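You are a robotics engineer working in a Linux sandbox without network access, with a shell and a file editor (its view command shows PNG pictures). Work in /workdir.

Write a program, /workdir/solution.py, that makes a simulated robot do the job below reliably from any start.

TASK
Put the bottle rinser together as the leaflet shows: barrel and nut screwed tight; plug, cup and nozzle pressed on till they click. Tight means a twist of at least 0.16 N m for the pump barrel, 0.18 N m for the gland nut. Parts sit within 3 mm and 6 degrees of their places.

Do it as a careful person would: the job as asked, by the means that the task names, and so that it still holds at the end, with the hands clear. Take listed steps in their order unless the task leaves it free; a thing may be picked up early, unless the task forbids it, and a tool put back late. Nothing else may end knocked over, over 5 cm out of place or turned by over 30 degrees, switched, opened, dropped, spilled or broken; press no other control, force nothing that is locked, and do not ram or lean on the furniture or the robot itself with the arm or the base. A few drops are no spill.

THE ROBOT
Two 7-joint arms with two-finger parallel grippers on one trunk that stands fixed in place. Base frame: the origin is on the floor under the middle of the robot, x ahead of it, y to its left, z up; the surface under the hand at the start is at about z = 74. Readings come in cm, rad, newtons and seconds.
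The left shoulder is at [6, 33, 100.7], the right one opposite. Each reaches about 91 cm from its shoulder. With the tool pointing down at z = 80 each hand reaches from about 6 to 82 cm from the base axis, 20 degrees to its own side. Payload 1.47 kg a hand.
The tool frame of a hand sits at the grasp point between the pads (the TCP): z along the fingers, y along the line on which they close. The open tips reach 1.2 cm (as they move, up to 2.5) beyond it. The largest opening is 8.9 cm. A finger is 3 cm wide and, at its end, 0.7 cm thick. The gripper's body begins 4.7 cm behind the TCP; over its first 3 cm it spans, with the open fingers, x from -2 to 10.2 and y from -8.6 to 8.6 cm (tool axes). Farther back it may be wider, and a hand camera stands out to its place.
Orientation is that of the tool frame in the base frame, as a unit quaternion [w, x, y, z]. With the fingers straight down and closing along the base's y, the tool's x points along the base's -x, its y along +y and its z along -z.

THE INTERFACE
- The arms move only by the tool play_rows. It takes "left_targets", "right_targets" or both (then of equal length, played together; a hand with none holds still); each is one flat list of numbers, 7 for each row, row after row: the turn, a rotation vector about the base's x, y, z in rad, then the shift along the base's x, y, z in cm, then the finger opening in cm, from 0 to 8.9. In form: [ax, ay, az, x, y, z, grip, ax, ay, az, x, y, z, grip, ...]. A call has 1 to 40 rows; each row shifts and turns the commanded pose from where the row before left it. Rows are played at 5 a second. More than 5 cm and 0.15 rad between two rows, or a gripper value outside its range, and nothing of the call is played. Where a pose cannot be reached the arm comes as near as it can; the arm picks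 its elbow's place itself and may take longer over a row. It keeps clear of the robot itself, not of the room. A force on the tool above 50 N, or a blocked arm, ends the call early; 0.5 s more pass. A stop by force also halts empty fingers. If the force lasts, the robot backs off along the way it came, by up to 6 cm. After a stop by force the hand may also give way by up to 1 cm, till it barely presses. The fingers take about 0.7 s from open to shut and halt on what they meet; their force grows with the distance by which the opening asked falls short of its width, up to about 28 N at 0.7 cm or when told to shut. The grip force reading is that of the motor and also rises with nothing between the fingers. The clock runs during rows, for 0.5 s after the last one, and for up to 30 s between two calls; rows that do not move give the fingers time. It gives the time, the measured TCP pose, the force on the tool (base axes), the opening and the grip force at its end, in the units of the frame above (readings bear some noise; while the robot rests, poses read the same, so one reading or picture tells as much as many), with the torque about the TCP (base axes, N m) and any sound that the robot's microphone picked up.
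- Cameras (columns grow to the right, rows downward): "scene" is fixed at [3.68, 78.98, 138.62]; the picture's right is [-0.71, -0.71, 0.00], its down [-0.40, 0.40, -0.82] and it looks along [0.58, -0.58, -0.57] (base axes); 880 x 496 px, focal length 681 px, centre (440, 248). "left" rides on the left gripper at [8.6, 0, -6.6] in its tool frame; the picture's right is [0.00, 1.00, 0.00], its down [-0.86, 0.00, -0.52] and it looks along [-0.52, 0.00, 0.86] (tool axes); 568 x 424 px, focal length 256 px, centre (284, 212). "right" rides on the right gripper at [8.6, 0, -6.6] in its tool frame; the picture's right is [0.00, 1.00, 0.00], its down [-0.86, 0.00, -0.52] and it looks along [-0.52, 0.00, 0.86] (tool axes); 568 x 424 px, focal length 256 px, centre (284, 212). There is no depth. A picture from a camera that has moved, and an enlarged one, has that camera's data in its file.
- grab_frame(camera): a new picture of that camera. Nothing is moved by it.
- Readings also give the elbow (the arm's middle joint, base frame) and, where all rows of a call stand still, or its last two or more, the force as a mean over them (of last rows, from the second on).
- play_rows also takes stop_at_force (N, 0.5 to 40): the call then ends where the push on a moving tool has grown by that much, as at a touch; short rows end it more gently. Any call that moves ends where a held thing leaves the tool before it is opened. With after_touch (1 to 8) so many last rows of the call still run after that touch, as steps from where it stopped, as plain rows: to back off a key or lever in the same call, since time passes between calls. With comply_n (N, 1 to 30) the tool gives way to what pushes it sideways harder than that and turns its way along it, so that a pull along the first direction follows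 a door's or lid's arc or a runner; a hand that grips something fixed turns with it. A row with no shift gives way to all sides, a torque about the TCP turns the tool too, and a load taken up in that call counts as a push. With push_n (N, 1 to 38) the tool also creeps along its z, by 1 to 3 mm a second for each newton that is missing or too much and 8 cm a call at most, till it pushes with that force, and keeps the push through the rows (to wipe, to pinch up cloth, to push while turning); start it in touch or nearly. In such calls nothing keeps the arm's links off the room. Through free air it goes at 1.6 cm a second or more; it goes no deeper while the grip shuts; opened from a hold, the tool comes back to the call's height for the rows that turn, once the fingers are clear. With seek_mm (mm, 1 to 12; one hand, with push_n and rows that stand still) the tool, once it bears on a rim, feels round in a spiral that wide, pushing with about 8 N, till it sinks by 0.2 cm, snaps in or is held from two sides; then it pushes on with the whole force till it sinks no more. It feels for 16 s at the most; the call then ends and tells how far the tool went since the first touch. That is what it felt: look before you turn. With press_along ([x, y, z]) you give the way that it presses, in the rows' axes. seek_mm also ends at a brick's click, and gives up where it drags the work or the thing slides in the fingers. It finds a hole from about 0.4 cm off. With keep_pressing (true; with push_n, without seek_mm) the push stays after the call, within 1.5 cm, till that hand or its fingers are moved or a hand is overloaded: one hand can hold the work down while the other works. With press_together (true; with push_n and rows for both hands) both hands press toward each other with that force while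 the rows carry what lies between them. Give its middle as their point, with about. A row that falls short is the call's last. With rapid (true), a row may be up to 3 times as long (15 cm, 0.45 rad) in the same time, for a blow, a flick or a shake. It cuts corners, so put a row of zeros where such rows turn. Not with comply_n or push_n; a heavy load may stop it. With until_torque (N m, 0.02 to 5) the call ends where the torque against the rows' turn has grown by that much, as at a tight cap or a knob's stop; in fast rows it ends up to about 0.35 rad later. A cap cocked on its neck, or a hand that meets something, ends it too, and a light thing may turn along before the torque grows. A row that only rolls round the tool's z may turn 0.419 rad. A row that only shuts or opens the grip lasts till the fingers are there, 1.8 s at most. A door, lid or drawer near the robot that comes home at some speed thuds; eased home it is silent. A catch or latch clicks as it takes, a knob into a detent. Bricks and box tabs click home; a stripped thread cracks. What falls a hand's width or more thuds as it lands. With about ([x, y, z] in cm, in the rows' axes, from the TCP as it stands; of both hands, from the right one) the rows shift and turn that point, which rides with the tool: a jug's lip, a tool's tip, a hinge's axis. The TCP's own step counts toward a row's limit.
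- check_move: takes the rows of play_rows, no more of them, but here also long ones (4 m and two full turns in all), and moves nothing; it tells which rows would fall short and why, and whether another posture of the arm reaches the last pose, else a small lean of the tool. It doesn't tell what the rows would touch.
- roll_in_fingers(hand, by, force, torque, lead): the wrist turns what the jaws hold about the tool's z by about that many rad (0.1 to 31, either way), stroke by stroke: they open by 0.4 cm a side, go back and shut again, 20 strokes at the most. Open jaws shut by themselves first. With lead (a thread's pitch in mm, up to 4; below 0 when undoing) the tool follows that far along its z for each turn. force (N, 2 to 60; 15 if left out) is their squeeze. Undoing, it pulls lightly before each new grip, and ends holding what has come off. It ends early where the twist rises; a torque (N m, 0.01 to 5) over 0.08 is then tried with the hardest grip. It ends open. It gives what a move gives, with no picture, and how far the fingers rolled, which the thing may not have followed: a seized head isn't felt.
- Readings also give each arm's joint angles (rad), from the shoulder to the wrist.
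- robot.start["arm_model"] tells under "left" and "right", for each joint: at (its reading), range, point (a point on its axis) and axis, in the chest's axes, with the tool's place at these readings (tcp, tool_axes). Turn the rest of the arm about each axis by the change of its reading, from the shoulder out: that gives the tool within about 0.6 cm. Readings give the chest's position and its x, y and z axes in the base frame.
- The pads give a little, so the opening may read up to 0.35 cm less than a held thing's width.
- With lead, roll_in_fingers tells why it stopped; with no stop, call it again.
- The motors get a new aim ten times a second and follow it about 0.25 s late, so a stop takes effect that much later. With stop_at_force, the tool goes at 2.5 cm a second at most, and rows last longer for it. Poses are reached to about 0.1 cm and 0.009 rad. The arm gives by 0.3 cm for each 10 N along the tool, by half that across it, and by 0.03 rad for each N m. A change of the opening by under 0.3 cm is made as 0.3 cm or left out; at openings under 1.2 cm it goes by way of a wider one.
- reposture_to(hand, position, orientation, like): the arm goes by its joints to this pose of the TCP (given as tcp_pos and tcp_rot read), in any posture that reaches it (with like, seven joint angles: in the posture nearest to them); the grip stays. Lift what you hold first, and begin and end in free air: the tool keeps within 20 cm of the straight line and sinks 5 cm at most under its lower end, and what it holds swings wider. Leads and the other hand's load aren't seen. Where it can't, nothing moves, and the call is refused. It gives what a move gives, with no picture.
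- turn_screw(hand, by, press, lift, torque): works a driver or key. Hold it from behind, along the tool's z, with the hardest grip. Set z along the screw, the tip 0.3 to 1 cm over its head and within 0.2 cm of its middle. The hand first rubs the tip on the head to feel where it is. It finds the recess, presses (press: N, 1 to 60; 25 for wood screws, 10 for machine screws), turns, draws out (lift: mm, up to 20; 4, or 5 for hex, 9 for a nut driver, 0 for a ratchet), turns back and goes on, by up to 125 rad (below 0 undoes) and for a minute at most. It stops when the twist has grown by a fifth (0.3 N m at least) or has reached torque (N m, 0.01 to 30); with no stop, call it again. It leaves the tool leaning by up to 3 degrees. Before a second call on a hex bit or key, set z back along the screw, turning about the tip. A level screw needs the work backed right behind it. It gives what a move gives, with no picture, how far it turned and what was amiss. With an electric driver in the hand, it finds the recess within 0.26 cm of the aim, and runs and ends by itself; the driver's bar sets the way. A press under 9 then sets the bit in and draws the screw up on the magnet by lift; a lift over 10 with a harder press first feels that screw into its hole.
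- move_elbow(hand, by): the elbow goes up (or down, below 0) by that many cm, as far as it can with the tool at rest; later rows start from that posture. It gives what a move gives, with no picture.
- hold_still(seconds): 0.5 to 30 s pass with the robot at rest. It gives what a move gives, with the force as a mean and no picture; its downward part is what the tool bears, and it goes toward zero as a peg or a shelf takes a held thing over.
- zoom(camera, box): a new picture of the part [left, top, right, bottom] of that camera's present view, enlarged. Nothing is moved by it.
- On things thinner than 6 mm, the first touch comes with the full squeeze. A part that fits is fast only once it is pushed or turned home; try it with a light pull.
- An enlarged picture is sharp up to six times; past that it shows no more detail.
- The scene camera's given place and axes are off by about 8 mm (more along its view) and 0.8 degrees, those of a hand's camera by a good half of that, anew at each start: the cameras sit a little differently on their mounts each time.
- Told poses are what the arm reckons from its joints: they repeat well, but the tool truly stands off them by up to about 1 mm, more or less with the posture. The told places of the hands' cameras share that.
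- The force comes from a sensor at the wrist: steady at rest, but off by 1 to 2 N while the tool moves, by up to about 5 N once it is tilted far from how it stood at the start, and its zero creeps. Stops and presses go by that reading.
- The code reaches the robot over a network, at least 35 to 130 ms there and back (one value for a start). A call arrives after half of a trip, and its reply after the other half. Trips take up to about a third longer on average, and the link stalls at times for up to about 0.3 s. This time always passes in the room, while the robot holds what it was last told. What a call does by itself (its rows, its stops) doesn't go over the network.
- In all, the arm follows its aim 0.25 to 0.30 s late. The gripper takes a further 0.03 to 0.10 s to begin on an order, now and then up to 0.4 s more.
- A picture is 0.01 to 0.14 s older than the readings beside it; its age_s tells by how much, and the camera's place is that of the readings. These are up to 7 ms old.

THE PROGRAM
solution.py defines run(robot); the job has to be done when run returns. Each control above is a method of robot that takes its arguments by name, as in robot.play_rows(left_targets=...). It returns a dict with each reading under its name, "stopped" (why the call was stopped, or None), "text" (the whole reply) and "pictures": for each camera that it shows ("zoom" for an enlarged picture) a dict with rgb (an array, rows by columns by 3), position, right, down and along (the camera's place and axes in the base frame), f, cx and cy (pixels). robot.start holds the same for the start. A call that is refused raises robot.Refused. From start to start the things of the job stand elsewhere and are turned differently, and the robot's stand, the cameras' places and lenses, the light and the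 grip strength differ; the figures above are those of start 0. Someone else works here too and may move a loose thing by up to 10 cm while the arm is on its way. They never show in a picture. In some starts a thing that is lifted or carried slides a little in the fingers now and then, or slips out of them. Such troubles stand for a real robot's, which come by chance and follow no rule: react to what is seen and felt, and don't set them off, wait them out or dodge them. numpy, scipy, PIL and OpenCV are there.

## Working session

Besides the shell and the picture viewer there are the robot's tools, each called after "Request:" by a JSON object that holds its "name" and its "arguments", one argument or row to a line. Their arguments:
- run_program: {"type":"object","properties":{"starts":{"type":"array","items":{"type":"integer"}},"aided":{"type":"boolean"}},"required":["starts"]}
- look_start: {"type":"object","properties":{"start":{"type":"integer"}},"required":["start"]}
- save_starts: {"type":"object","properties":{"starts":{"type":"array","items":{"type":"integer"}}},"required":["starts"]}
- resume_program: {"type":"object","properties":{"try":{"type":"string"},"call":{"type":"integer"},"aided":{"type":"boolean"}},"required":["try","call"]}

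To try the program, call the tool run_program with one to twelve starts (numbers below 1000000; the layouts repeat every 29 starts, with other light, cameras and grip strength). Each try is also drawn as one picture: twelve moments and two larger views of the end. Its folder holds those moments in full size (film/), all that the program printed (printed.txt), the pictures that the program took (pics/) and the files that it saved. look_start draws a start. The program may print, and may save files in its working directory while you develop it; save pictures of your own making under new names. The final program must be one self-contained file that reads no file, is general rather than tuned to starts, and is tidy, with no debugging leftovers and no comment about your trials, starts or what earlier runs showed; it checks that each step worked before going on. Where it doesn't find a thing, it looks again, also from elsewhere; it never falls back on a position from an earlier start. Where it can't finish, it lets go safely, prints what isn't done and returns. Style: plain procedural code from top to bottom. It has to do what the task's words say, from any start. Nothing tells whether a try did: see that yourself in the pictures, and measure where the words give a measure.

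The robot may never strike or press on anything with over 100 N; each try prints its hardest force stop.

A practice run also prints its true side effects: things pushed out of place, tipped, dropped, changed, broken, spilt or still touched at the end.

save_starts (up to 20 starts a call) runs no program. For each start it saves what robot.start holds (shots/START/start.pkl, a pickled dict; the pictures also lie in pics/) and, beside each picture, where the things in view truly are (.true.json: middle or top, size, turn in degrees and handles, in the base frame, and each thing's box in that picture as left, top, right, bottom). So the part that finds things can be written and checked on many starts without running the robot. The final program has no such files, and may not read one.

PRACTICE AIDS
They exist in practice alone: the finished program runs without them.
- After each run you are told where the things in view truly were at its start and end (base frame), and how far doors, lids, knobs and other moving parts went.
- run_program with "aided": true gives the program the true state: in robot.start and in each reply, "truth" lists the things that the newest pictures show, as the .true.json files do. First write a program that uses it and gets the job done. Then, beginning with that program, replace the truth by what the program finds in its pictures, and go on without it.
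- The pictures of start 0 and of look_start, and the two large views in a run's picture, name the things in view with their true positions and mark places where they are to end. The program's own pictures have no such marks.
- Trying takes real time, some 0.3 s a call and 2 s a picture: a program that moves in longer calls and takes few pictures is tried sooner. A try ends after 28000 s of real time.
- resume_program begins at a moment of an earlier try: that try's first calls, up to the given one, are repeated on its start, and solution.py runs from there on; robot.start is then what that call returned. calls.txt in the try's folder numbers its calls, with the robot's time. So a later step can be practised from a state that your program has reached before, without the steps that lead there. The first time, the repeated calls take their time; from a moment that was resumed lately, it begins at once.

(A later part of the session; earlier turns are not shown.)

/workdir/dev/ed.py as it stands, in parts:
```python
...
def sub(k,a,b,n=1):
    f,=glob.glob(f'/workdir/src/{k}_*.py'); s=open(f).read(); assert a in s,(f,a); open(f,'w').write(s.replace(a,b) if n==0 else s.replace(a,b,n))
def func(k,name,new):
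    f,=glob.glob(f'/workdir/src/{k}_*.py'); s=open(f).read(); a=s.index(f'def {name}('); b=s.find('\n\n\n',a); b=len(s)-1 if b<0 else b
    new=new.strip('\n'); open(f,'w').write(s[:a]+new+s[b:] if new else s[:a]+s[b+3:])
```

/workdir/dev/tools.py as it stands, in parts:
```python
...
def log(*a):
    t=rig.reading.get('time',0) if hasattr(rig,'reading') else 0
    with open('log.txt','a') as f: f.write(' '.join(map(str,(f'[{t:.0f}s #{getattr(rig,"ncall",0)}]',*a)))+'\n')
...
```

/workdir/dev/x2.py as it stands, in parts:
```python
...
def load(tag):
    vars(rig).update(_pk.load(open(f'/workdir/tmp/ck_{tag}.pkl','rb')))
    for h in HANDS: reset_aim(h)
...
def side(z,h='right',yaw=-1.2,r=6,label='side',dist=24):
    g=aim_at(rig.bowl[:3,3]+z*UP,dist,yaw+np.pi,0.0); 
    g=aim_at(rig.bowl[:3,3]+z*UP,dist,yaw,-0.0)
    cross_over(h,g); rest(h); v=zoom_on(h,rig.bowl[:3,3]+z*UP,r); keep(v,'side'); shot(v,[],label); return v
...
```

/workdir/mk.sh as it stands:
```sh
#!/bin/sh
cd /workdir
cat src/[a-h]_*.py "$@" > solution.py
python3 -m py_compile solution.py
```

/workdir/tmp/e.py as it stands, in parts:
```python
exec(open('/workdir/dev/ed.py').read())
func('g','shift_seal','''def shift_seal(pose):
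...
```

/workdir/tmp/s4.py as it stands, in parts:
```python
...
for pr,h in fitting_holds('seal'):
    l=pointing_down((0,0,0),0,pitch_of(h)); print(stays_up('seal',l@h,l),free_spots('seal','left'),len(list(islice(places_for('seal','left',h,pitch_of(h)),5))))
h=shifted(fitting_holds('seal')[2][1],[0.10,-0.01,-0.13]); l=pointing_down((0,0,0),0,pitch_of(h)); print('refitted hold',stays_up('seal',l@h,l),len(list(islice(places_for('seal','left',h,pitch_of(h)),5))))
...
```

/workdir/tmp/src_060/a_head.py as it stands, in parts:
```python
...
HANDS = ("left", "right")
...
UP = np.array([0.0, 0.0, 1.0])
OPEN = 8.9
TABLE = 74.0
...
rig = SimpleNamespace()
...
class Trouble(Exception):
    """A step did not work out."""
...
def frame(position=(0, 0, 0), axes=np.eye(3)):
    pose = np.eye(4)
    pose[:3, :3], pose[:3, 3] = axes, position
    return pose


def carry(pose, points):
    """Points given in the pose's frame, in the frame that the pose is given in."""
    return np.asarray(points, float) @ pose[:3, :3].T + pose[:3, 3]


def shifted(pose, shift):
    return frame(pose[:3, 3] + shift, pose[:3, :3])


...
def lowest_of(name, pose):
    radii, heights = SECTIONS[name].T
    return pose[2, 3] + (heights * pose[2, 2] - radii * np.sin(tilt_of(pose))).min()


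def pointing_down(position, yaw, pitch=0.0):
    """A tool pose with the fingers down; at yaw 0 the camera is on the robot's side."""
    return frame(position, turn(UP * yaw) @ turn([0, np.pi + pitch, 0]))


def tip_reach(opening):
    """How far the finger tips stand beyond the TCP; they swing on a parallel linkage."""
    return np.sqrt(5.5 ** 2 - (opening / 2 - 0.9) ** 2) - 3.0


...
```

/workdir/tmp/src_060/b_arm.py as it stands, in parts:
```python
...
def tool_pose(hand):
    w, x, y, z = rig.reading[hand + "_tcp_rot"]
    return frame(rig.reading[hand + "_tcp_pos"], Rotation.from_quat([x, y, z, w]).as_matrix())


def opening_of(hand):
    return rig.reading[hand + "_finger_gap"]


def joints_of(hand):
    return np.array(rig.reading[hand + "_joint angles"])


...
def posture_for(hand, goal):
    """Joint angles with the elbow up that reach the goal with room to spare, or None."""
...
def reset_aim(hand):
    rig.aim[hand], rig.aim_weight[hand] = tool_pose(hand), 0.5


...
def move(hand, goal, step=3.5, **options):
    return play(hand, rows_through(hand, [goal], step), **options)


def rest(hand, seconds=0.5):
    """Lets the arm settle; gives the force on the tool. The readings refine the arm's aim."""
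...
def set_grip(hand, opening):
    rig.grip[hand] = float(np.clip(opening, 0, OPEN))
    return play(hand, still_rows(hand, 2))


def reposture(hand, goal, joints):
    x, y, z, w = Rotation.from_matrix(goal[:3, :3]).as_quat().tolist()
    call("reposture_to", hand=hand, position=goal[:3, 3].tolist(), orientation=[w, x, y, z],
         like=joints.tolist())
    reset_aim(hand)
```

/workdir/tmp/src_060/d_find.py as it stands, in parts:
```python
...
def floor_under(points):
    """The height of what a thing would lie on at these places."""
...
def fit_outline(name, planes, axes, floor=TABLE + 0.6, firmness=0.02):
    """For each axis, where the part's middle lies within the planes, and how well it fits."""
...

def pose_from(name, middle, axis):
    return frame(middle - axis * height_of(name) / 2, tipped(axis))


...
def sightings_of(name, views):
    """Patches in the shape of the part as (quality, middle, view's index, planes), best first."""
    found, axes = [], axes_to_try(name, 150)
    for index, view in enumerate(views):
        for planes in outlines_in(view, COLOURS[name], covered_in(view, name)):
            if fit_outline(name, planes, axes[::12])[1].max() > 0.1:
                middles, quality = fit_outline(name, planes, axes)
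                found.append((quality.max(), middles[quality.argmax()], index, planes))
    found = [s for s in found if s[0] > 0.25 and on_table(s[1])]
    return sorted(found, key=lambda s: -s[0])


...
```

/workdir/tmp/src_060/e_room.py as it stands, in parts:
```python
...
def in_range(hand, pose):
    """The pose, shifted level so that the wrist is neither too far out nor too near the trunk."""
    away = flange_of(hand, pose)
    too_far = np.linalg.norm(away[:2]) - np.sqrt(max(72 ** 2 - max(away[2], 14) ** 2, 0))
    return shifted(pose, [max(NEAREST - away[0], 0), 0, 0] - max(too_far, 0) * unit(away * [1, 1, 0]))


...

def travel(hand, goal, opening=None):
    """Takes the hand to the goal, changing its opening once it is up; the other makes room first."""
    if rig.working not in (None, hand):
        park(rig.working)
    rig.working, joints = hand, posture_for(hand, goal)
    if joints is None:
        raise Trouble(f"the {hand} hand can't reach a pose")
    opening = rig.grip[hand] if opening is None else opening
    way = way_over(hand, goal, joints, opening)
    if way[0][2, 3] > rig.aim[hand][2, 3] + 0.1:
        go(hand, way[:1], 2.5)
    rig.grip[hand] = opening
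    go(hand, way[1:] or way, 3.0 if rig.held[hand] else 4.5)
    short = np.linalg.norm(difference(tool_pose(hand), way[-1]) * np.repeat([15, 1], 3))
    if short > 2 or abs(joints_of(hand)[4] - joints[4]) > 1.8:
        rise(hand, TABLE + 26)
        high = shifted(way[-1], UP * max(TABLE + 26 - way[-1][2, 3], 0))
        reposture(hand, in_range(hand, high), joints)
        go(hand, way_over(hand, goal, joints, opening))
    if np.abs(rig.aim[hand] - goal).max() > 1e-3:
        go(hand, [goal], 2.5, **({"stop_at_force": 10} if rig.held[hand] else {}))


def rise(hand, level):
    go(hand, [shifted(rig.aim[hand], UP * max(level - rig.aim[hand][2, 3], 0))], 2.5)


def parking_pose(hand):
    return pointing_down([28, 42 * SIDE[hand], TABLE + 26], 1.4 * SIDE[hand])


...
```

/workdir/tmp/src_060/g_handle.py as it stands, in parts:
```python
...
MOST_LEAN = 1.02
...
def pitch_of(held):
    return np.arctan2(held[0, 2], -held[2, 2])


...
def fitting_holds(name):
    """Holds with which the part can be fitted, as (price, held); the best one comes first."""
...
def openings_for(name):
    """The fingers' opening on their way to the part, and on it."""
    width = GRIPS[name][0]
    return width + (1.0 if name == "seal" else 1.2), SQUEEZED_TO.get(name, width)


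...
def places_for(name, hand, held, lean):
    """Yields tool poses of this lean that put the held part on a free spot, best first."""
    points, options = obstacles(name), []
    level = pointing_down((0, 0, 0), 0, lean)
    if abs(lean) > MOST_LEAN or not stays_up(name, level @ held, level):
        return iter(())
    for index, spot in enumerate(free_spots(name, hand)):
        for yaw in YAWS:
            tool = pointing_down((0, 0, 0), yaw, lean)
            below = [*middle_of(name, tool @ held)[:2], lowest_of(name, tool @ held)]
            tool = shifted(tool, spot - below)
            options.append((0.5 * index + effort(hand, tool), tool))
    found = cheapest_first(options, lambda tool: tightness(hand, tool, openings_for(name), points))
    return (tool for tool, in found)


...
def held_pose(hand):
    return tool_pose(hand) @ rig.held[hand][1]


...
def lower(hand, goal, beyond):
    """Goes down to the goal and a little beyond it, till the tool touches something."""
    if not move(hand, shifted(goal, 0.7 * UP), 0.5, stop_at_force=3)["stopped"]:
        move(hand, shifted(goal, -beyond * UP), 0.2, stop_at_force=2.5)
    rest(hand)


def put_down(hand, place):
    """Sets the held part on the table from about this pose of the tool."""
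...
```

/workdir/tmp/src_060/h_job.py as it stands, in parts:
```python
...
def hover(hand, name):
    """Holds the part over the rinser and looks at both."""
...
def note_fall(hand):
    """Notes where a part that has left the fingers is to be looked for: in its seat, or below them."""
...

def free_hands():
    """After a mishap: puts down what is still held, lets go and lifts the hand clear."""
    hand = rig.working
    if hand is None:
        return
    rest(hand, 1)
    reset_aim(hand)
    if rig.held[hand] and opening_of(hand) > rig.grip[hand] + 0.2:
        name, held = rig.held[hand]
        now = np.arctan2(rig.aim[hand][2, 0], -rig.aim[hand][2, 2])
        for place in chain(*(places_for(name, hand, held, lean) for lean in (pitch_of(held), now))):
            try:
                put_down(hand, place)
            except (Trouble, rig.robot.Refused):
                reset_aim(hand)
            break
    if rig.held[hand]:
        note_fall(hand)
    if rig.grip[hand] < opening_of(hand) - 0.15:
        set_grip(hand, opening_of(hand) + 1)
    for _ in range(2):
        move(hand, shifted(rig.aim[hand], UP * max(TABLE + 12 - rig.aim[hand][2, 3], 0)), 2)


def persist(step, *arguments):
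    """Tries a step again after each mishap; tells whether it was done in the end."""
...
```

View /workdir/tmp/a.png

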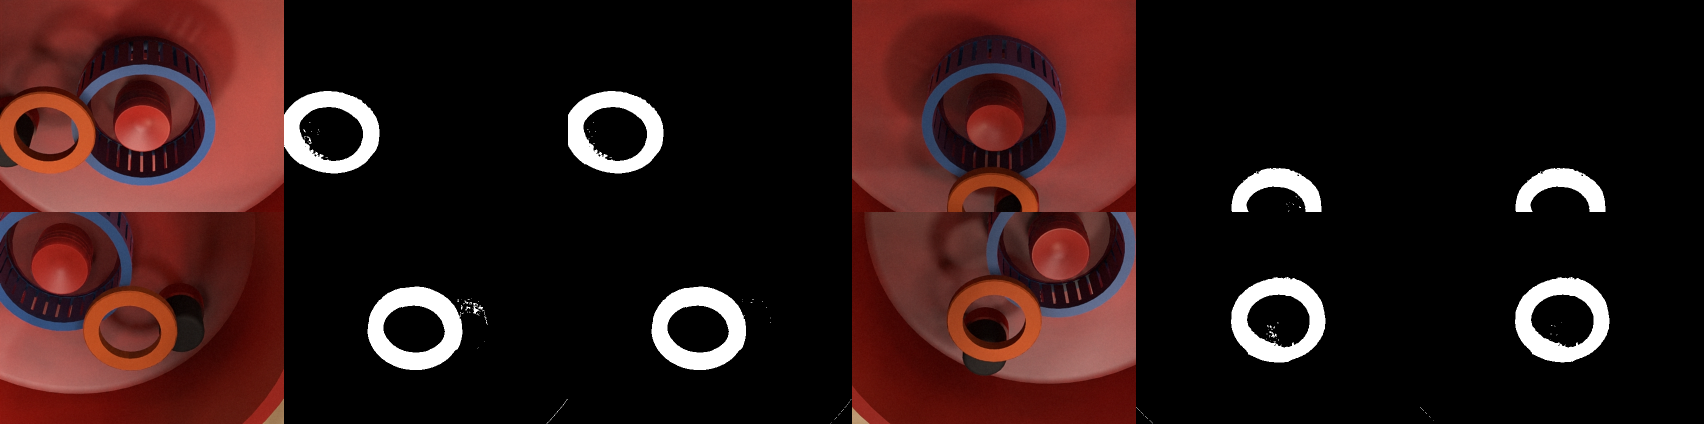

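```bash
cd /workdir && cat runs/062_start128/log.txt | sed 's/   */ /g' | cut -c1-260; grep -h "reposture_to" -B2 runs/04[2-5]*/log.txt | grep -c reposture_to; grep -h -B3 -A1 "reposture_to" runs/04[2-5]*/log.txt | grep -E "held|reposture" | grep -A1 held | grep -c reposture
```

```text
[398s #222] now [[ 0.18 -0.97 0.18 35.99]
 [ -0.71 -0.25 -0.66 10.05]
 [ 0.68 -0.01 -0.73 100.04]
 [ 0. 0. 0. 1. ]] [-1.758 1.082 2.176 2.77 -0.56 0.595 -0.422] 0.65 planned [ 0.413 -0.665 0.003 2.732 0.882 0.762 -1.466] range [[-3.054 -2.025 -3.054 -0.052 -3.054 -1.658 -3.054]
 [ 3.054 2.059 3.054 3.159 3.054 3.107 3.054]]
[402s #223] reposture_to left {} [35.97 10.08 100.03] 
[402s #223] same ok [ 0.414 -0.663 0. 2.731 0.883 0.764 -1.473] 0.65
[404s #224] reposture_to left {} [27.98 42.04 100.06] 
[404s #224] park ok [-0.354 -0.864 -0.028 2.627 -0.019 1.381 -2.112] 0.65
66
4
```

```bash
cd /workdir && python3 - <<'E'
exec(open('dev/ed.py').read())
sub('e','''def travel(hand, goal, opening=None):''','''def unwind(hand, goal, joints):
    """Brings the arm into a good posture: high over the goal, or else where it is or at its side."""
    rise(hand, TABLE + 26)
    high = in_range(hand, shifted(goal, UP * max(TABLE + 26 - goal[2, 3], 0)))
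    others = [(pose, posture_for(hand, pose)) for pose in (tool_pose(hand), parking_pose(hand))]
    for pose, like in [(high, joints)] + [other for other in others if other[1] is not None]:
        try:
            return reposture(hand, pose, like)
        except rig.robot.Refused:
            continue
    raise Trouble(f"the {hand} arm finds no way to a good posture")


def travel(hand, goal, opening=None):''')
sub('e','''        rise(hand, TABLE + 26)
        high = shifted(way[-1], UP * max(TABLE + 26 - way[-1][2, 3], 0))
        reposture(hand, in_range(hand, high), joints)
''','''        unwind(hand, way[-1], joints)
''')
func('g','stays_up','''
def dip_of(name, pose, tool):
    """How far the finger tips or the camera reach below the level that the part lies on."""
    shut = openings_for(name)[1]
    corners = [(x, y * (shut / 2 + 0.7), tip_reach(shut)) for x in (-1.5, 1.5) for y in (-1, 1)]
    return max(lowest_of(name, pose) - carry(tool, corners + [(11.5, 0, -5)])[:, 2].min(), 0)


def stays_up(name, pose, tool):
    return dip_of(name, pose, tool) < 0.05
''')
sub('g','''    if abs(lean) > MOST_LEAN or not stays_up(name, level @ held, level):
''','''    dip = dip_of(name, level @ held, level)
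    if abs(lean) > MOST_LEAN or dip > 0.7:
''')
sub('g','''lowest_of(name, tool @ held)]
            tool = shifted(tool, spot - below)''','''lowest_of(name, tool @ held) - dip]
            tool = shifted(tool, spot - below)''')
func('h','free_hands','''
def is_carrying(hand):
    return rig.held[hand] and opening_of(hand) > rig.grip[hand] + 0.2


def set_aside(hand):
    """Puts the held part on a free spot; if none is reached, lowers it where it is."""
    name, held = rig.held[hand]
    now = np.arctan2(rig.aim[hand][2, 0], -rig.aim[hand][2, 2])
    places = chain(*(places_for(name, hand, held, lean) for lean in (pitch_of(held), now)))
    for place in islice(places, 0, 5, 4):
        try:
            put_down(hand, place)
        except (Trouble, rig.robot.Refused):
            rest(hand, 1)
            reset_aim(hand)
        if not is_carrying(hand):
            return
    lower(hand, shifted(rig.aim[hand], UP * (TABLE - lowest_of(name, held_pose(hand)))), 0)


def free_hands():
    """After a mishap: puts down what is still held, lets go and lifts the hand clear."""
    hand = rig.working
    if hand is None:
        return
    rest(hand, 1)
    reset_aim(hand)
    if is_carrying(hand):
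        set_aside(hand)
    if rig.held[hand]:
        note_fall(hand)
    if rig.grip[hand] < opening_of(hand) - 0.15:
        set_grip(hand, opening_of(hand) + 1)
    for _ in range(2):
        move(hand, shifted(rig.aim[hand], UP * max(TABLE + 12 - rig.aim[hand][2, 3], 0)), 2)
''')
sub('d','''def pose_from(name, middle, axis):''','''def fit_anywhere(name, planes, axes):
    """As fit_outline, for a part that lies on the table or on what is in the bowl."""
    fits = [fit_outline(name, planes, axes)]
    if "bowl" in rig.fitted:
        middles, quality = fit_outline(name, planes, axes, max(floor_under(rig.bowl[:3, 3]), TABLE + 2.2))
        fits.append((middles, quality * (np.linalg.norm(middles[:, :2] - rig.bowl[:2, 3], axis=1) < 8)))
    return max(fits, key=lambda found: found[1].max())


def pose_from(name, middle, axis):''')
sub('d','if fit_outline(name, planes, axes[::12])','if fit_anywhere(name, planes, axes[::12])')
sub('d','''                middles, quality = fit_outline(name, planes, axes)
''','''                middles, quality = fit_anywhere(name, planes, axes)
''')
sub('d','''    middles, quality = fit_outline(name, planes, axes)
    left =''','''    middles, quality = fit_anywhere(name, planes, axes)
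    left =''')
E
python3 tmp/s4.py | grep -E "^\(|refitted|grasps"; sed -n '/^def turning_pose/,/^# ----/p' src/h_job.py
```

```text
(278, 281) 0.46 [31.8  11.04 77.29] t2.3 2.42 False [0.64, 0.56]
(284, 287) 0.43 [31.69 11.06 77.3 ] t1.5 2.45 False [0.49, 0.49]
grasps 10
refitted hold False 5
def turning_pose(hand, name):
    """The tool's pose at the start of a stroke; round the nut it leans, to miss the plunger."""
    held = hold_of(name, -0.32, 0.75, -0.9, 0.45) if name == "nut" else fitting_holds(name)[0][1]
    away = fitted_pose(name)[:3, 3] - shoulder_of(hand)
    yaw = np.arctan2(away[1], away[0]) - np.pi + 2
    return fitted_pose(name) @ frame(axes=turn(UP * yaw)) @ inverse(held)


def see_screwed(hand, name):
    """Measures how high a part stands on its thread."""
    see_bowl(hand)
    pose, others = fitted_pose(name), things(name)
    view = close_up(hand, name, pose)
    poses = [fit(name, shifted(pose, UP * off), [view], (0.2, 0.1, 0.05), (0.1, 0.1, 0.4, 0.02, 0.02, 1e-4),
                 others=others) for off in (0, 0.4, -0.4)]
    scores = [agreement(name, pose, view, others) for pose in poses]
    if max(scores) < 0.3 or tilt_of(poses[np.argmax(scores)]) > 0.1:
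        if rig.fitted[name][2] > SEATS[name][4] + 0.65:
            unfit(name, f"the {name} is not on its thread")
        raise Trouble(f"the {name} isn't seen on its thread")
    rig.fitted[name] = middle_of(name, poses[np.argmax(scores)]) - UP * height_of(name) / 2 - rig.bowl[:3, 3]


def screw_on(name):
    """Runs the part down its thread stroke by stroke, and tightens it."""
    wide, seat = openings_for(name)[0], SEATS[name][4]
    if name not in rig.fitted:
        hand = put_on(name)
        if name == "barrel":
            rig.fitted[name] = (held_pose(hand) - rig.bowl)[:3, 3]
            play(hand, orbit(hand, name, -1.0, LEAD), until_torque=0.08)
        leave(hand)
    hand, stalls = rig.working or "right", 0
    tool = turning_pose(hand, name)
    travel(hand, shifted(tool, UP * (stack_top() + 1 - rig.fitted[name][2])), wide)
    rest(hand)
    see_screwed(hand, name)
    for _ in range(16):
        tool = turning_pose(hand, name)
        if move(hand, tool, 0.5, stop_at_force=5)["stopped"]:
            raise Trouble(f"the fingers met something on their way round the {name}")
        align(hand, tool, carry(inverse(tool), middle_of(name, fitted_pose(name))), 0.05)
        if rig.fitted[name][2] < seat + (0.06, 0.22, 0.3, 0.4)[min(stalls, 3)]:
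            twist = tighten(hand, name)
            if twist > 0.22:
                return see_screwed(hand, name)
            stalls *= twist > 0.1
        else:
            set_grip(hand, 0)
            stopped = play(hand, orbit(hand, name, -4, LEAD), until_torque=0.08)["stopped"]
            stalls = stalls + 1 if stopped else 0
            set_grip(hand, wide)
        turned = turn_vector(tool[:3, :3] @ rig.aim[hand][:3, :3].T)[2]
        play(hand, orbit(hand, name, (turned + 1) % (2 * np.pi) - 1))
        rest(hand)
        see_screwed(hand, name)
    raise Trouble(f"the {name} won't tighten")


# ---------------------------------------------------------------- the job
```

```bash
cd /workdir && cat > tmp/res.py <<'E'
def run(robot):
    vars(rig).update(_pk.load(__import__('gzip').open('/workdir/runs/061_start128/ck_seal.pkl'))); rig.robot=robot
    rig.reading=dict(robot.start); h='left'; rig.working=h; rig.mishaps=0
    for k in HANDS: reset_aim(k)
    if opening_of(h)>3:
        rig.grip[h]=OPEN; rig.loose['seal']=shifted(rig.bowl,1.35*UP); persist(lay_in_seal,'seal')
    else:
        rig.grip[h]=0; del rig.loose['seal']; rig.held[h]='seal',shifted(fitting_holds('seal')[2][1],[0.10,-0.01,-0.13])
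        real=reposture; count=[0]
        def refusing(*a):
            count[0]+=1
            if count[0]<3: log('refuse'); raise robot.Refused('test')
            real(*a)
        globals()['reposture']=refusing
        unwind(h,tool_pose(h),posture_for(h,tool_pose(h))); hover(h,'seal')
        rig.held[h]='seal',shifted(fitting_holds('seal')[2][1],[0.10,-0.01,-0.13])
        free_hands(); persist(lay_in_seal,'seal')
E
./mk.sh dev/tools.py dev/trace.py tmp/res.py
```

```text
(no output)
```

Request:
{"name": "resume_program", "arguments": {
  "try": "060_start128",
  "call": 275,
  "aided": true
}}

```text
start 128: the program ran to its end; ended at 472 s after 47 calls; force stops 0; side effects: none; picture: runs/063_start128/film.png
truly, at the start (base frame, cm): rinser bowl middle [56.5, 17.7, 77.0], turned 179.0 degrees; strainer ring middle [48.5, 52.7, 75.8], turned 53.0 degrees; seal ring middle [55.3, 32.5, 75.2], turned -59.0 degrees; valve ball middle [59.4, -10.7, 75.7], turned 130.0 degrees; spring middle [47.0, -11.0, 75.0], turned -85.0 degrees; plunger middle [73.5, -9.0, 79.7], turned 90.0 degrees; guide bush middle [65.6, -6.1, 76.1], turned -17.0 degrees; drip grid middle [68.0, 48.9, 76.2], turned -95.0 degrees; drain plug middle [54.6, -5.1, 76.2], turned -60.0 degrees; pump barrel middle [72.7, -4.3, 78.7], turned -53.0 degrees; gland nut middle [61.2, -19.4, 75.8], turned -123.0 degrees; bottle cup middle [78.5, -18.2, 75.8], turned -44.0 degrees; spray nozzle middle [51.3, -16.7, 76.3], turned 86.0 degrees; grid board middle [64.0, 41.5, 74.8], turned -90.0 degrees; pump board middle [63.5, -9.0, 75.2], turned -90.0 degrees
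truly, at the end (base frame, cm): rinser bowl middle [34.7, 9.1, 77.0], turned 178.0 degrees; strainer ring middle [34.7, 9.2, 76.0], turned 19.0 degrees; seal ring middle [34.8, 9.1, 75.6], turned -155.0 degrees; valve ball middle [59.4, -10.7, 75.7], turned 130.0 degrees; spring middle [47.0, -11.0, 75.0], turned -85.0 degrees; plunger middle [73.5, -9.0, 79.7], turned 90.0 degrees; guide bush middle [65.6, -6.1, 76.1], turned -17.0 degrees; drip grid middle [68.0, 48.9, 76.2], turned -95.0 degrees; drain plug middle [29.8, 11.3, 76.0], turned -49.0 degrees; pump barrel middle [72.7, -4.3, 78.7], turned -53.0 degrees; gland nut middle [61.2, -19.4, 75.8], turned -123.0 degrees; bottle cup middle [78.5, -18.2, 75.8], turned -44.0 degrees; spray nozzle middle [51.3, -16.7, 76.3], turned 86.0 degrees; muslin middle [35.0, -53.3, 75.9], its own corners [[25.5, -57.3, 74.1], [29.8, -50.0, 74.1], [40.3, -50.8, 74.1], [34.4, -60.4, 74.2]], 23% lying open; pump board middle [63.5, -9.0, 75.2], turned -90.0 degrees; blue glass cloth middle [52.6, -55.7, 76.0], its own corners [[52.3, -56.0, 74.1], [57.0, -44.0, 75.8], [57.8, -48.5, 77.1], [42.7, -61.3, 74.1]], 22% lying open
```

Request:
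{"name": "resume_program", "arguments": {
  "try": "060_start128",
  "call": 260,
  "aided": true
}}

```text
start 128: the program crashed; ended at 398 s after 2 calls; force stops 0; side effects: ri seal is still touched; picture: runs/064_start128/film.png
truly, at the start (base frame, cm): rinser bowl middle [56.5, 17.7, 77.0], turned 179.0 degrees; strainer ring middle [48.5, 52.7, 75.8], turned 53.0 degrees; seal ring middle [55.3, 32.5, 75.2], turned -59.0 degrees; valve ball middle [59.4, -10.7, 75.7], turned 130.0 degrees; spring middle [47.0, -11.0, 75.0], turned -85.0 degrees; plunger middle [73.5, -9.0, 79.7], turned 90.0 degrees; guide bush middle [65.6, -6.1, 76.1], turned -17.0 degrees; drip grid middle [68.0, 48.9, 76.2], turned -95.0 degrees; drain plug middle [54.6, -5.1, 76.2], turned -60.0 degrees; pump barrel middle [72.7, -4.3, 78.7], turned -53.0 degrees; gland nut middle [61.2, -19.4, 75.8], turned -123.0 degrees; bottle cup middle [78.5, -18.2, 75.8], turned -44.0 degrees; spray nozzle middle [51.3, -16.7, 76.3], turned 86.0 degrees; grid board middle [64.0, 41.5, 74.8], turned -90.0 degrees; pump board middle [63.5, -9.0, 75.2], turned -90.0 degrees
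truly, at the end (base frame, cm): rinser bowl middle [34.7, 9.1, 77.0], turned 178.0 degrees; strainer ring middle [34.8, 9.1, 76.0], turned 18.0 degrees; seal ring middle [34.7, 9.1, 97.4], turned -72.0 degrees; valve ball middle [59.4, -10.7, 75.7], turned 130.0 degrees; spring middle [47.0, -11.0, 75.0], turned -85.0 degrees; plunger middle [73.5, -9.0, 79.7], turned 90.0 degrees; guide bush middle [65.6, -6.1, 76.1], turned -17.0 degrees; drip grid middle [68.0, 48.9, 76.2], turned -95.0 degrees; drain plug middle [29.8, 11.3, 76.0], turned -49.0 degrees; pump barrel middle [72.7, -4.3, 78.7], turned -53.0 degrees; gland nut middle [61.2, -19.4, 75.8], turned -123.0 degrees; bottle cup middle [78.5, -18.2, 75.8], turned -44.0 degrees; spray nozzle middle [51.3, -16.7, 76.3], turned 86.0 degrees; muslin middle [35.0, -53.3, 75.9], its own corners [[25.5, -57.3, 74.1], [29.8, -50.0, 74.1], [40.3, -50.8, 74.1], [34.4, -60.4, 74.2]], 23% lying open; blue glass cloth middle [52.6, -55.7, 76.0], its own corners [[52.3, -56.0, 74.1], [57.0, -44.0, 75.8], [57.8, -48.5, 77.1], [42.7, -61.3, 74.1]], 22% lying open; pump board middle [63.5, -9.0, 75.2], turned -90.0 degrees
Traceback (most recent call last):
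  File "solution.py", line 2451, in run
    unwind(h,tool_pose(h),posture_for(h,tool_pose(h))); hover(h,'seal')
    ~~~~~~^^^^^^^^^^^^^^^^^^^^^^^^^^^^^^^^^^^^^^^^^^^^
  File "solution.py", line 1033, in unwind
    raise Trouble(f"the {hand} arm finds no way to a good posture")
<run_path>.Trouble: the left arm finds no way to a good posture
```

```bash
cd /workdir && for r in 063 064; do echo "## $r"; grep -v posture\  runs/${r}_start128/log.txt | sed 's/   */ /g' | cut -c1-170; done
```

```text
## 063
[416s #222] == lay_in_seal seal cpu 0
[432s #234] look seal [31.82 11.16 77.27] t1.0 err[0.02 -0.04 0.02] tt179 scores [0.62]
[432s #234] take seal left pitch 0.60 lean 35 roll 1 clear 0.38 [-1.43 1.46 2.64]
[447s #245] held seal gap 0.59 27.5 moved [-0.02 0.02 -0.03] 0.0deg agree [0.74 0.21 0.22 0.74 0.33 0.20]
[450s #249] held seal gap 0.59 27.0 moved [-0.01 0.00 0.01] 0.0deg agree [0.74 0.23 0.23 0.48 0.38 0.28]
[450s #250] hover seal bowl moved [-0.15 -0.03] 0.81
[460s #258] enter seal [0. 0.] True [-0.04 -0.01 3.20] t0.3 F [0.2 -0.4 0.4]
[472s #269] inspect seal [0.09 -0.03 1.42] t0.1 [0.72 0.69] true [0.1 0.0 1.3]
## 064
[398s #223] refuse
[398s #223] refuse
```

```bash
cd /workdir && cat > tmp/res.py <<'E'
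def run(robot):
    vars(rig).update(_pk.load(__import__('gzip').open('/workdir/runs/061_start128/ck_seal.pkl'))); rig.robot=robot
    rig.reading=dict(robot.start); h='left'; reset_aim(h); rig.grip[h]=0; rig.working=h; rig.mishaps=0
    now,j0=tool_pose(h),joints_of(h); yaw=np.arctan2(-now[1,0],-now[0,0]); pk=parking_pose(h)
    C={'low like':(now,posture_for(h,shifted(now,-15*UP))),'same':now,'up8':shifted(now,8*UP),'down':pointing_down(now[:3,3],yaw),'out':shifted(now,[10,8,0]),
       'outdown':pointing_down(now[:3,3]+[10,8,0],yaw),'park':pk,'parkturn':frame(now[:3,3],pk[:3,:3]),'front':pointing_down([48,25,104],0),'front2':pointing_down([48,25,104],yaw),'lower':shifted(now,-6*UP)}
    for k,c in C.items():
        pose,j=c if isinstance(c,tuple) else (c,posture_for(h,c))
        if j is None: log(k,'no posture'); continue
        try: reposture(h,pose,j); log(k,'ok',joints_of(h))
        except robot.Refused as e: log(k,'refused',j); continue
        for way in ([(now,j0)],[(now,posture_for(h,now)),(now,j0)]):
            try:
                for p,jj in way: reposture(h,p,jj)
                break
            except robot.Refused: log('   back refused')
        if abs(joints_of(h)-j0).max()>0.2: log('   not back',joints_of(h))
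E
./mk.sh dev/tools.py dev/trace.py tmp/res.py
```

```text
(no output)
```

Request:
{"name": "resume_program", "arguments": {
  "try": "060_start128",
  "call": 260,
  "aided": true
}}

```text
start 128: the program ran to its end; ended at 426 s after 20 calls; force stops 0; side effects: ri seal is still touched; picture: runs/065_start128/film.png
truly, at the start (base frame, cm): rinser bowl middle [56.5, 17.7, 77.0], turned 179.0 degrees; strainer ring middle [48.5, 52.7, 75.8], turned 53.0 degrees; seal ring middle [55.3, 32.5, 75.2], turned -59.0 degrees; valve ball middle [59.4, -10.7, 75.7], turned 130.0 degrees; spring middle [47.0, -11.0, 75.0], turned -85.0 degrees; plunger middle [73.5, -9.0, 79.7], turned 90.0 degrees; guide bush middle [65.6, -6.1, 76.1], turned -17.0 degrees; drip grid middle [68.0, 48.9, 76.2], turned -95.0 degrees; drain plug middle [54.6, -5.1, 76.2], turned -60.0 degrees; pump barrel middle [72.7, -4.3, 78.7], turned -53.0 degrees; gland nut middle [61.2, -19.4, 75.8], turned -123.0 degrees; bottle cup middle [78.5, -18.2, 75.8], turned -44.0 degrees; spray nozzle middle [51.3, -16.7, 76.3], turned 86.0 degrees; grid board middle [64.0, 41.5, 74.8], turned -90.0 degrees; pump board middle [63.5, -9.0, 75.2], turned -90.0 degrees
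truly, at the end (base frame, cm): rinser bowl middle [34.7, 9.1, 77.0], turned 178.0 degrees; strainer ring middle [34.8, 9.1, 76.0], turned 18.0 degrees; seal ring middle [34.7, 9.1, 97.3], turned -64.0 degrees; valve ball middle [59.4, -10.7, 75.7], turned 130.0 degrees; spring middle [47.0, -11.0, 75.0], turned -85.0 degrees; plunger middle [73.5, -9.0, 79.7], turned 90.0 degrees; guide bush middle [65.6, -6.1, 76.1], turned -17.0 degrees; drip grid middle [68.0, 48.9, 76.2], turned -95.0 degrees; drain plug middle [29.8, 11.3, 76.0], turned -49.0 degrees; pump barrel middle [72.7, -4.3, 78.7], turned -53.0 degrees; gland nut middle [61.2, -19.4, 75.8], turned -123.0 degrees; bottle cup middle [78.5, -18.2, 75.8], turned -44.0 degrees; spray nozzle middle [51.3, -16.7, 76.3], turned 86.0 degrees; muslin middle [35.0, -53.3, 75.9], its own corners [[25.5, -57.3, 74.1], [29.8, -50.0, 74.1], [40.3, -50.8, 74.1], [34.4, -60.4, 74.2]], 23% lying open; blue glass cloth middle [52.6, -55.7, 76.0], its own corners [[52.3, -56.0, 74.1], [57.0, -44.0, 75.8], [57.8, -48.5, 77.1], [42.7, -61.3, 74.1]], 22% lying open; pump board middle [63.5, -9.0, 75.2], turned -90.0 degrees
```

```bash
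cd /workdir && grep -v reposture_to runs/065_start128/log.txt | sed 's/   */ /g' | cut -c1-170
```

```text
[398s #223] low like refused [ 0.513 -0.241 -0.005 2.798 1.554 0.511 -2.206]
[398s #224] same refused [ 0.413 -0.665 0.003 2.732 0.882 0.762 -1.466]
[398s #225] up8 refused [ 0.36 -0.729 0.006 2.563 0.748 0.957 -1.287]
[398s #226] down refused [ 0.653 -0.33 0. 2.278 -0. 1.194 -0.666]
[402s #227] out ok [ 0.045 -0.332 0.01 2.447 0.904 0.977 -1.77 ]
[402s #228] back refused
[404s #230] back refused
[404s #230] not back [ 0.414 -0.665 0.002 2.731 0.881 0.764 -1.464]
[406s #231] outdown ok [ 0.353 -0.161 0.002 2.117 0.003 1.187 -0.963]
[410s #233] park refused [-0.388 -0.866 0. 2.631 -0. 1.377 -2.13 ]
[410s #234] parkturn refused [ 0.653 -0.331 0. 2.278 -0. 1.194 -1.089]
[410s #234] front no posture
[414s #235] front2 ok [ 0.18 -0.173 0.009 2.016 0. 1.3 -1.133]
[414s #236] back refused
[425s #239] lower ok [ 0.475 -0.55 -0.01 2.812 1.08 0.609 -1.686]
[425s #240] back refused
[426s #242] back refused
[426s #242] not back [ 0.4 -0.665 0.017 2.73 0.888 0.766 -1.471]
```

```bash
cd /workdir && ls && cat mk.sh && wc -l src/* && cat src/e_room*
```

```text
__pycache__
data
dev
lg.sh
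mk.sh
pics
runs
shots
sl.sh
solution.py
src
start0
tmp
#!/bin/sh
cd /workdir
cat src/[a-h]_*.py "$@" > solution.py
python3 -m py_compile solution.py
   182 src/a_head.py
   144 src/b_arm.py
   240 src/c_fit.py
   347 src/d_find.py
   205 src/e_room.py
   258 src/f_look.py
   358 src/g_handle.py
   542 src/h_job.py
  2276 total


# ---------------------------------------------------------------- keeping clear of things

BODY_BOXES = np.array([[(-2.6, -5, -8), (2.8, 5, -4.7)], [(-3.6, -5, -13), (3.6, 5, -8)],
                       [(-5.9, -1.9, -12.1), (-3, 1.9, -7.7)], [(6.5, -2.2, -10), (11, 2.2, -5.4)],
                       [(2, -1.5, -14), (9, 1.5, -8)], [(-4.8, -4.8, -32), (4.8, 4.8, -13)]])
YAWS = np.arange(24) * np.pi / 12
NEAREST = 21


def hand_boxes(opening):
    return np.concatenate([finger_boxes(opening), BODY_BOXES])


@cache
def hand_points(opening):
    """Points all over the hand in the tool frame, closest together on the fingers."""
    clouds = []
    for low, high in hand_boxes(opening):
        spacing = np.clip(-0.2 * high[2], 0.35, 1.6)
        steps = [np.linspace(a, b, int((b - a) / spacing) + 2) for a, b in zip(low, high)]
        points = np.stack(np.meshgrid(*steps), axis=-1).reshape(-1, 3)
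        clouds.append(points[((points == low) | (points == high)).any(axis=1)])
    return np.concatenate(clouds)


def points_of(name, pose):
    return carry(pose, surface_of(name, 0.2 + 0.05 * size_of(name)))


def obstacles(but=None):
    return np.concatenate([points_of(*thing) for thing in things(but)] + [np.zeros((0, 3))])


def clearance(tool, opening, points):
    """How far the hand stays from the furniture and from these points, up to 0.6 cm."""
    local = hand_points(round(opening, 1))
    hand = carry(tool, local) + np.outer(np.where(local[:, 2] > -1, 0.12, -0.4), UP)
    hand = hand[(hand[:, 2] < TABLE + 3) | (hand[:, 0] > rig.leaflet[0, 3] - 8)]
    room = 0.0
    for margin in (0.15, 0.35, 0.6):
        if (hand[:, 2] < rig.ground[cells_of(hand + margin * CIRCLE[::8, None])]).any():
            break
        room = margin
    near = carry(inverse(tool), points)
    near = near[(np.abs(near - [2.5, 0, -14]) < [9.5, 9.5, 18]).all(axis=1), None]
    boxes = hand_boxes(opening)
    outside = np.maximum(boxes[:, 0] - near, near - boxes[:, 1]).clip(0)
    return np.linalg.norm(outside, axis=2).min(initial=room)


def rise_needed(points, margin=1.5):
    """How far these points must rise to pass over everything; below 0 if they could sink."""
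    rise = (rig.ground[cells_of(points + [margin, 0, 0])] - points[:, 2]).max()
    for name, pose in things():
        middle, cloud = middle_of(name, pose), points_of(name, pose)
        radius = np.linalg.norm(cloud[:, :2] - middle[:2], axis=1).max()
        over = np.linalg.norm(points[:, :2] - middle[:2], axis=1) < radius + margin
        rise = max(rise, cloud[:, 2].max() - points[over, 2].min(initial=1e3))
    return rise + margin


def moving_points(hand, wider):
    """Points of the hand and of what it holds, in the tool frame."""
    clouds = [hand_points(round(opening, 1))[::5] for opening in (opening_of(hand), wider)]
    return np.concatenate(clouds + ([points_of(*rig.held[hand])] if rig.held[hand] else []))


def in_range(hand, pose):
    """The pose, shifted level so that the wrist is neither too far out nor too near the trunk."""
    away = flange_of(hand, pose)
    too_far = np.linalg.norm(away[:2]) - np.sqrt(max(72 ** 2 - max(away[2], 14) ** 2, 0))
    return shifted(pose, [max(NEAREST - away[0], 0), 0, 0] - max(too_far, 0) * unit(away * [1, 1, 0]))


def way_over(hand, goal, joints, opening):
    """Poses that lead up, across over everything and down to the goal.

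    The wrist turns the way that its joints allow, and does so well in front of the leaflet.
    """
    start, first, cloud = rig.aim[hand], joints_of(hand), moving_points(hand, opening)
    distance = np.linalg.norm((goal - start)[:2, 3])
    count = int(max(np.abs(joints - first).max() / 0.25, distance / 3)) + 1
    shares = np.linspace(0, 1, count + 1)
    axes = [start[:3, :3]] + [arm_pose(hand, first + share * (joints - first))[0][:3, :3]
                              for share in shares[1:-1]] + [goal[:3, :3]]
    line = [in_range(hand, frame(start[:3, 3] + share * (goal - start)[:3, 3], turned))
            for share, turned in zip(shares, axes)]
    ways = []
    for limit in (200, 66, 56):
        way = [start] + [shifted(pose, [min(limit - pose[0, 3], 0), 0, 0]) for pose in line] + [goal]
        level = max(pose[2, 3] + rise_needed(carry(pose, cloud)) for pose in way)
        if distance > 6:
            level = max(level, TABLE + 9 - min((cloud @ turned[2]).min() for turned in axes))
        ways.append((level - 0.02 * min(limit, 76), way, level))
        if level < TABLE + 17:
            break
    _, way, level = min(ways, key=lambda option: option[0])
    way = [shifted(pose, UP * max(level - pose[2, 3], 0)) for pose in way]
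    return way[:1] + [pose for last, pose in zip(way, way[1:]) if np.abs(pose - last).max() > 1e-3]


def go(hand, poses, step=3.5, **options):
    """A move that must not be stopped."""
    if poses and play(hand, rows_through(hand, poses, step), **options)["stopped"]:
        raise Trouble(f"the {hand} hand was stopped: {rig.reading['stopped']}")


def unwind(hand, goal, joints):
    """Brings the arm into a good posture: high over the goal, or else where it is or at its side."""
    rise(hand, TABLE + 26)
    high = in_range(hand, shifted(goal, UP * max(TABLE + 26 - goal[2, 3], 0)))
    others = [(pose, posture_for(hand, pose)) for pose in (tool_pose(hand), parking_pose(hand))]
    for pose, like in [(high, joints)] + [other for other in others if other[1] is not None]:
        try:
            return reposture(hand, pose, like)
        except rig.robot.Refused:
            continue
    raise Trouble(f"the {hand} arm finds no way to a good posture")


def travel(hand, goal, opening=None):
    """Takes the hand to the goal, changing its opening once it is up; the other makes room first."""
    if rig.working not in (None, hand):
        park(rig.working)
    rig.working, joints = hand, posture_for(hand, goal)
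    if joints is None:
        raise Trouble(f"the {hand} hand can't reach a pose")
    opening = rig.grip[hand] if opening is None else opening
    way = way_over(hand, goal, joints, opening)
    if way[0][2, 3] > rig.aim[hand][2, 3] + 0.1:
        go(hand, way[:1], 2.5)
    rig.grip[hand] = opening
    go(hand, way[1:] or way, 3.0 if rig.held[hand] else 4.5)
    short = np.linalg.norm(difference(tool_pose(hand), way[-1]) * np.repeat([15, 1], 3))
    if short > 2 or abs(joints_of(hand)[4] - joints[4]) > 1.8:
        unwind(hand, way[-1], joints)
        go(hand, way_over(hand, goal, joints, opening))
    if np.abs(rig.aim[hand] - goal).max() > 1e-3:
        go(hand, [goal], 2.5, **({"stop_at_force": 10} if rig.held[hand] else {}))


def rise(hand, level):
    go(hand, [shifted(rig.aim[hand], UP * max(level - rig.aim[hand][2, 3], 0))], 2.5)


def parking_pose(hand):
    return pointing_down([28, 42 * SIDE[hand], TABLE + 26], 1.4 * SIDE[hand])


def park(hand):
    """Takes the empty hand aside, and brings its elbow back if that has swung far round."""
    rig.working, pose = None, parking_pose(hand)
    travel(hand, pose, OPEN)
    if abs(joints_of(hand)[0] - posture_for(hand, pose)[0]) > 1.3:
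        reposture(hand, pose, posture_for(hand, pose))
    rig.working = None


def effort(hand, tool):
    """A rough price for holding the tool so: far out, close in, across, turned round, after a change."""
    away = flange_of(hand, tool)
    facing = unit(away[:2]) @ unit(tool[:2, 0])
    return (max(np.linalg.norm(away) - 62, 0) / 30 + max(NEAREST - away[0], 0) / 8
            + max(-SIDE[hand] * tool[1, 3] - 5, 0) / 15 + 0.1 * (1 - facing) + 0.5 * (facing < -0.85)
            + 0.3 * (rig.working not in (None, hand)))


def awkwardness(joints):
    """A price for a wrist that is near the end of its turn, straight or bent backward."""
    return max(abs(joints[6]) - 2.4, 0) + np.clip(0.3 - joints[5], 0, 0.4) + max(abs(joints[4]) - 1.2, 0)


def cheapest_first(options, surcharge):
    """Yields options, given as (price, ...), by their price plus a surcharge that is slow to
    work out; a surcharge of None rules an option out. After mishaps chance has a say, too."""
    queue = sorted((option[0] + 0.25 * rig.mishaps * rig.chance.random(), index, False)
                   for index, option in enumerate(options))
    while queue:
        price, index, final = heapq.heappop(queue)
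        if final:
            yield options[index][1:]
        elif (more := surcharge(*options[index][1:])) is not None:
            heapq.heappush(queue, (price + more, index, True))


def approach_of(tool):
    """The way that is nearest to straight up and slides the pads along themselves."""
    return unit(UP - tool[2, 1] * tool[:3, 1])


def tightness(hand, tool, openings, points):
    """A price for how narrowly the hand gets to this pose, or None if it doesn't."""
    room = 1.0
    for back in (0, 1, 2.5, 5):
        room = min(room, clearance(shifted(tool, back * approach_of(tool)), openings[0], points))
        if room < 0.1:
            return None
    joints = posture_for(hand, tool)
    if joints is None or posture_for(hand, shifted(tool, 7 * approach_of(tool))) is None:
        return None
    if clearance(tool, openings[1], np.zeros((0, 3))) < 0.1:
        return None
    return 3 * max(0.45 - room, 0) + awkwardness(joints)
```

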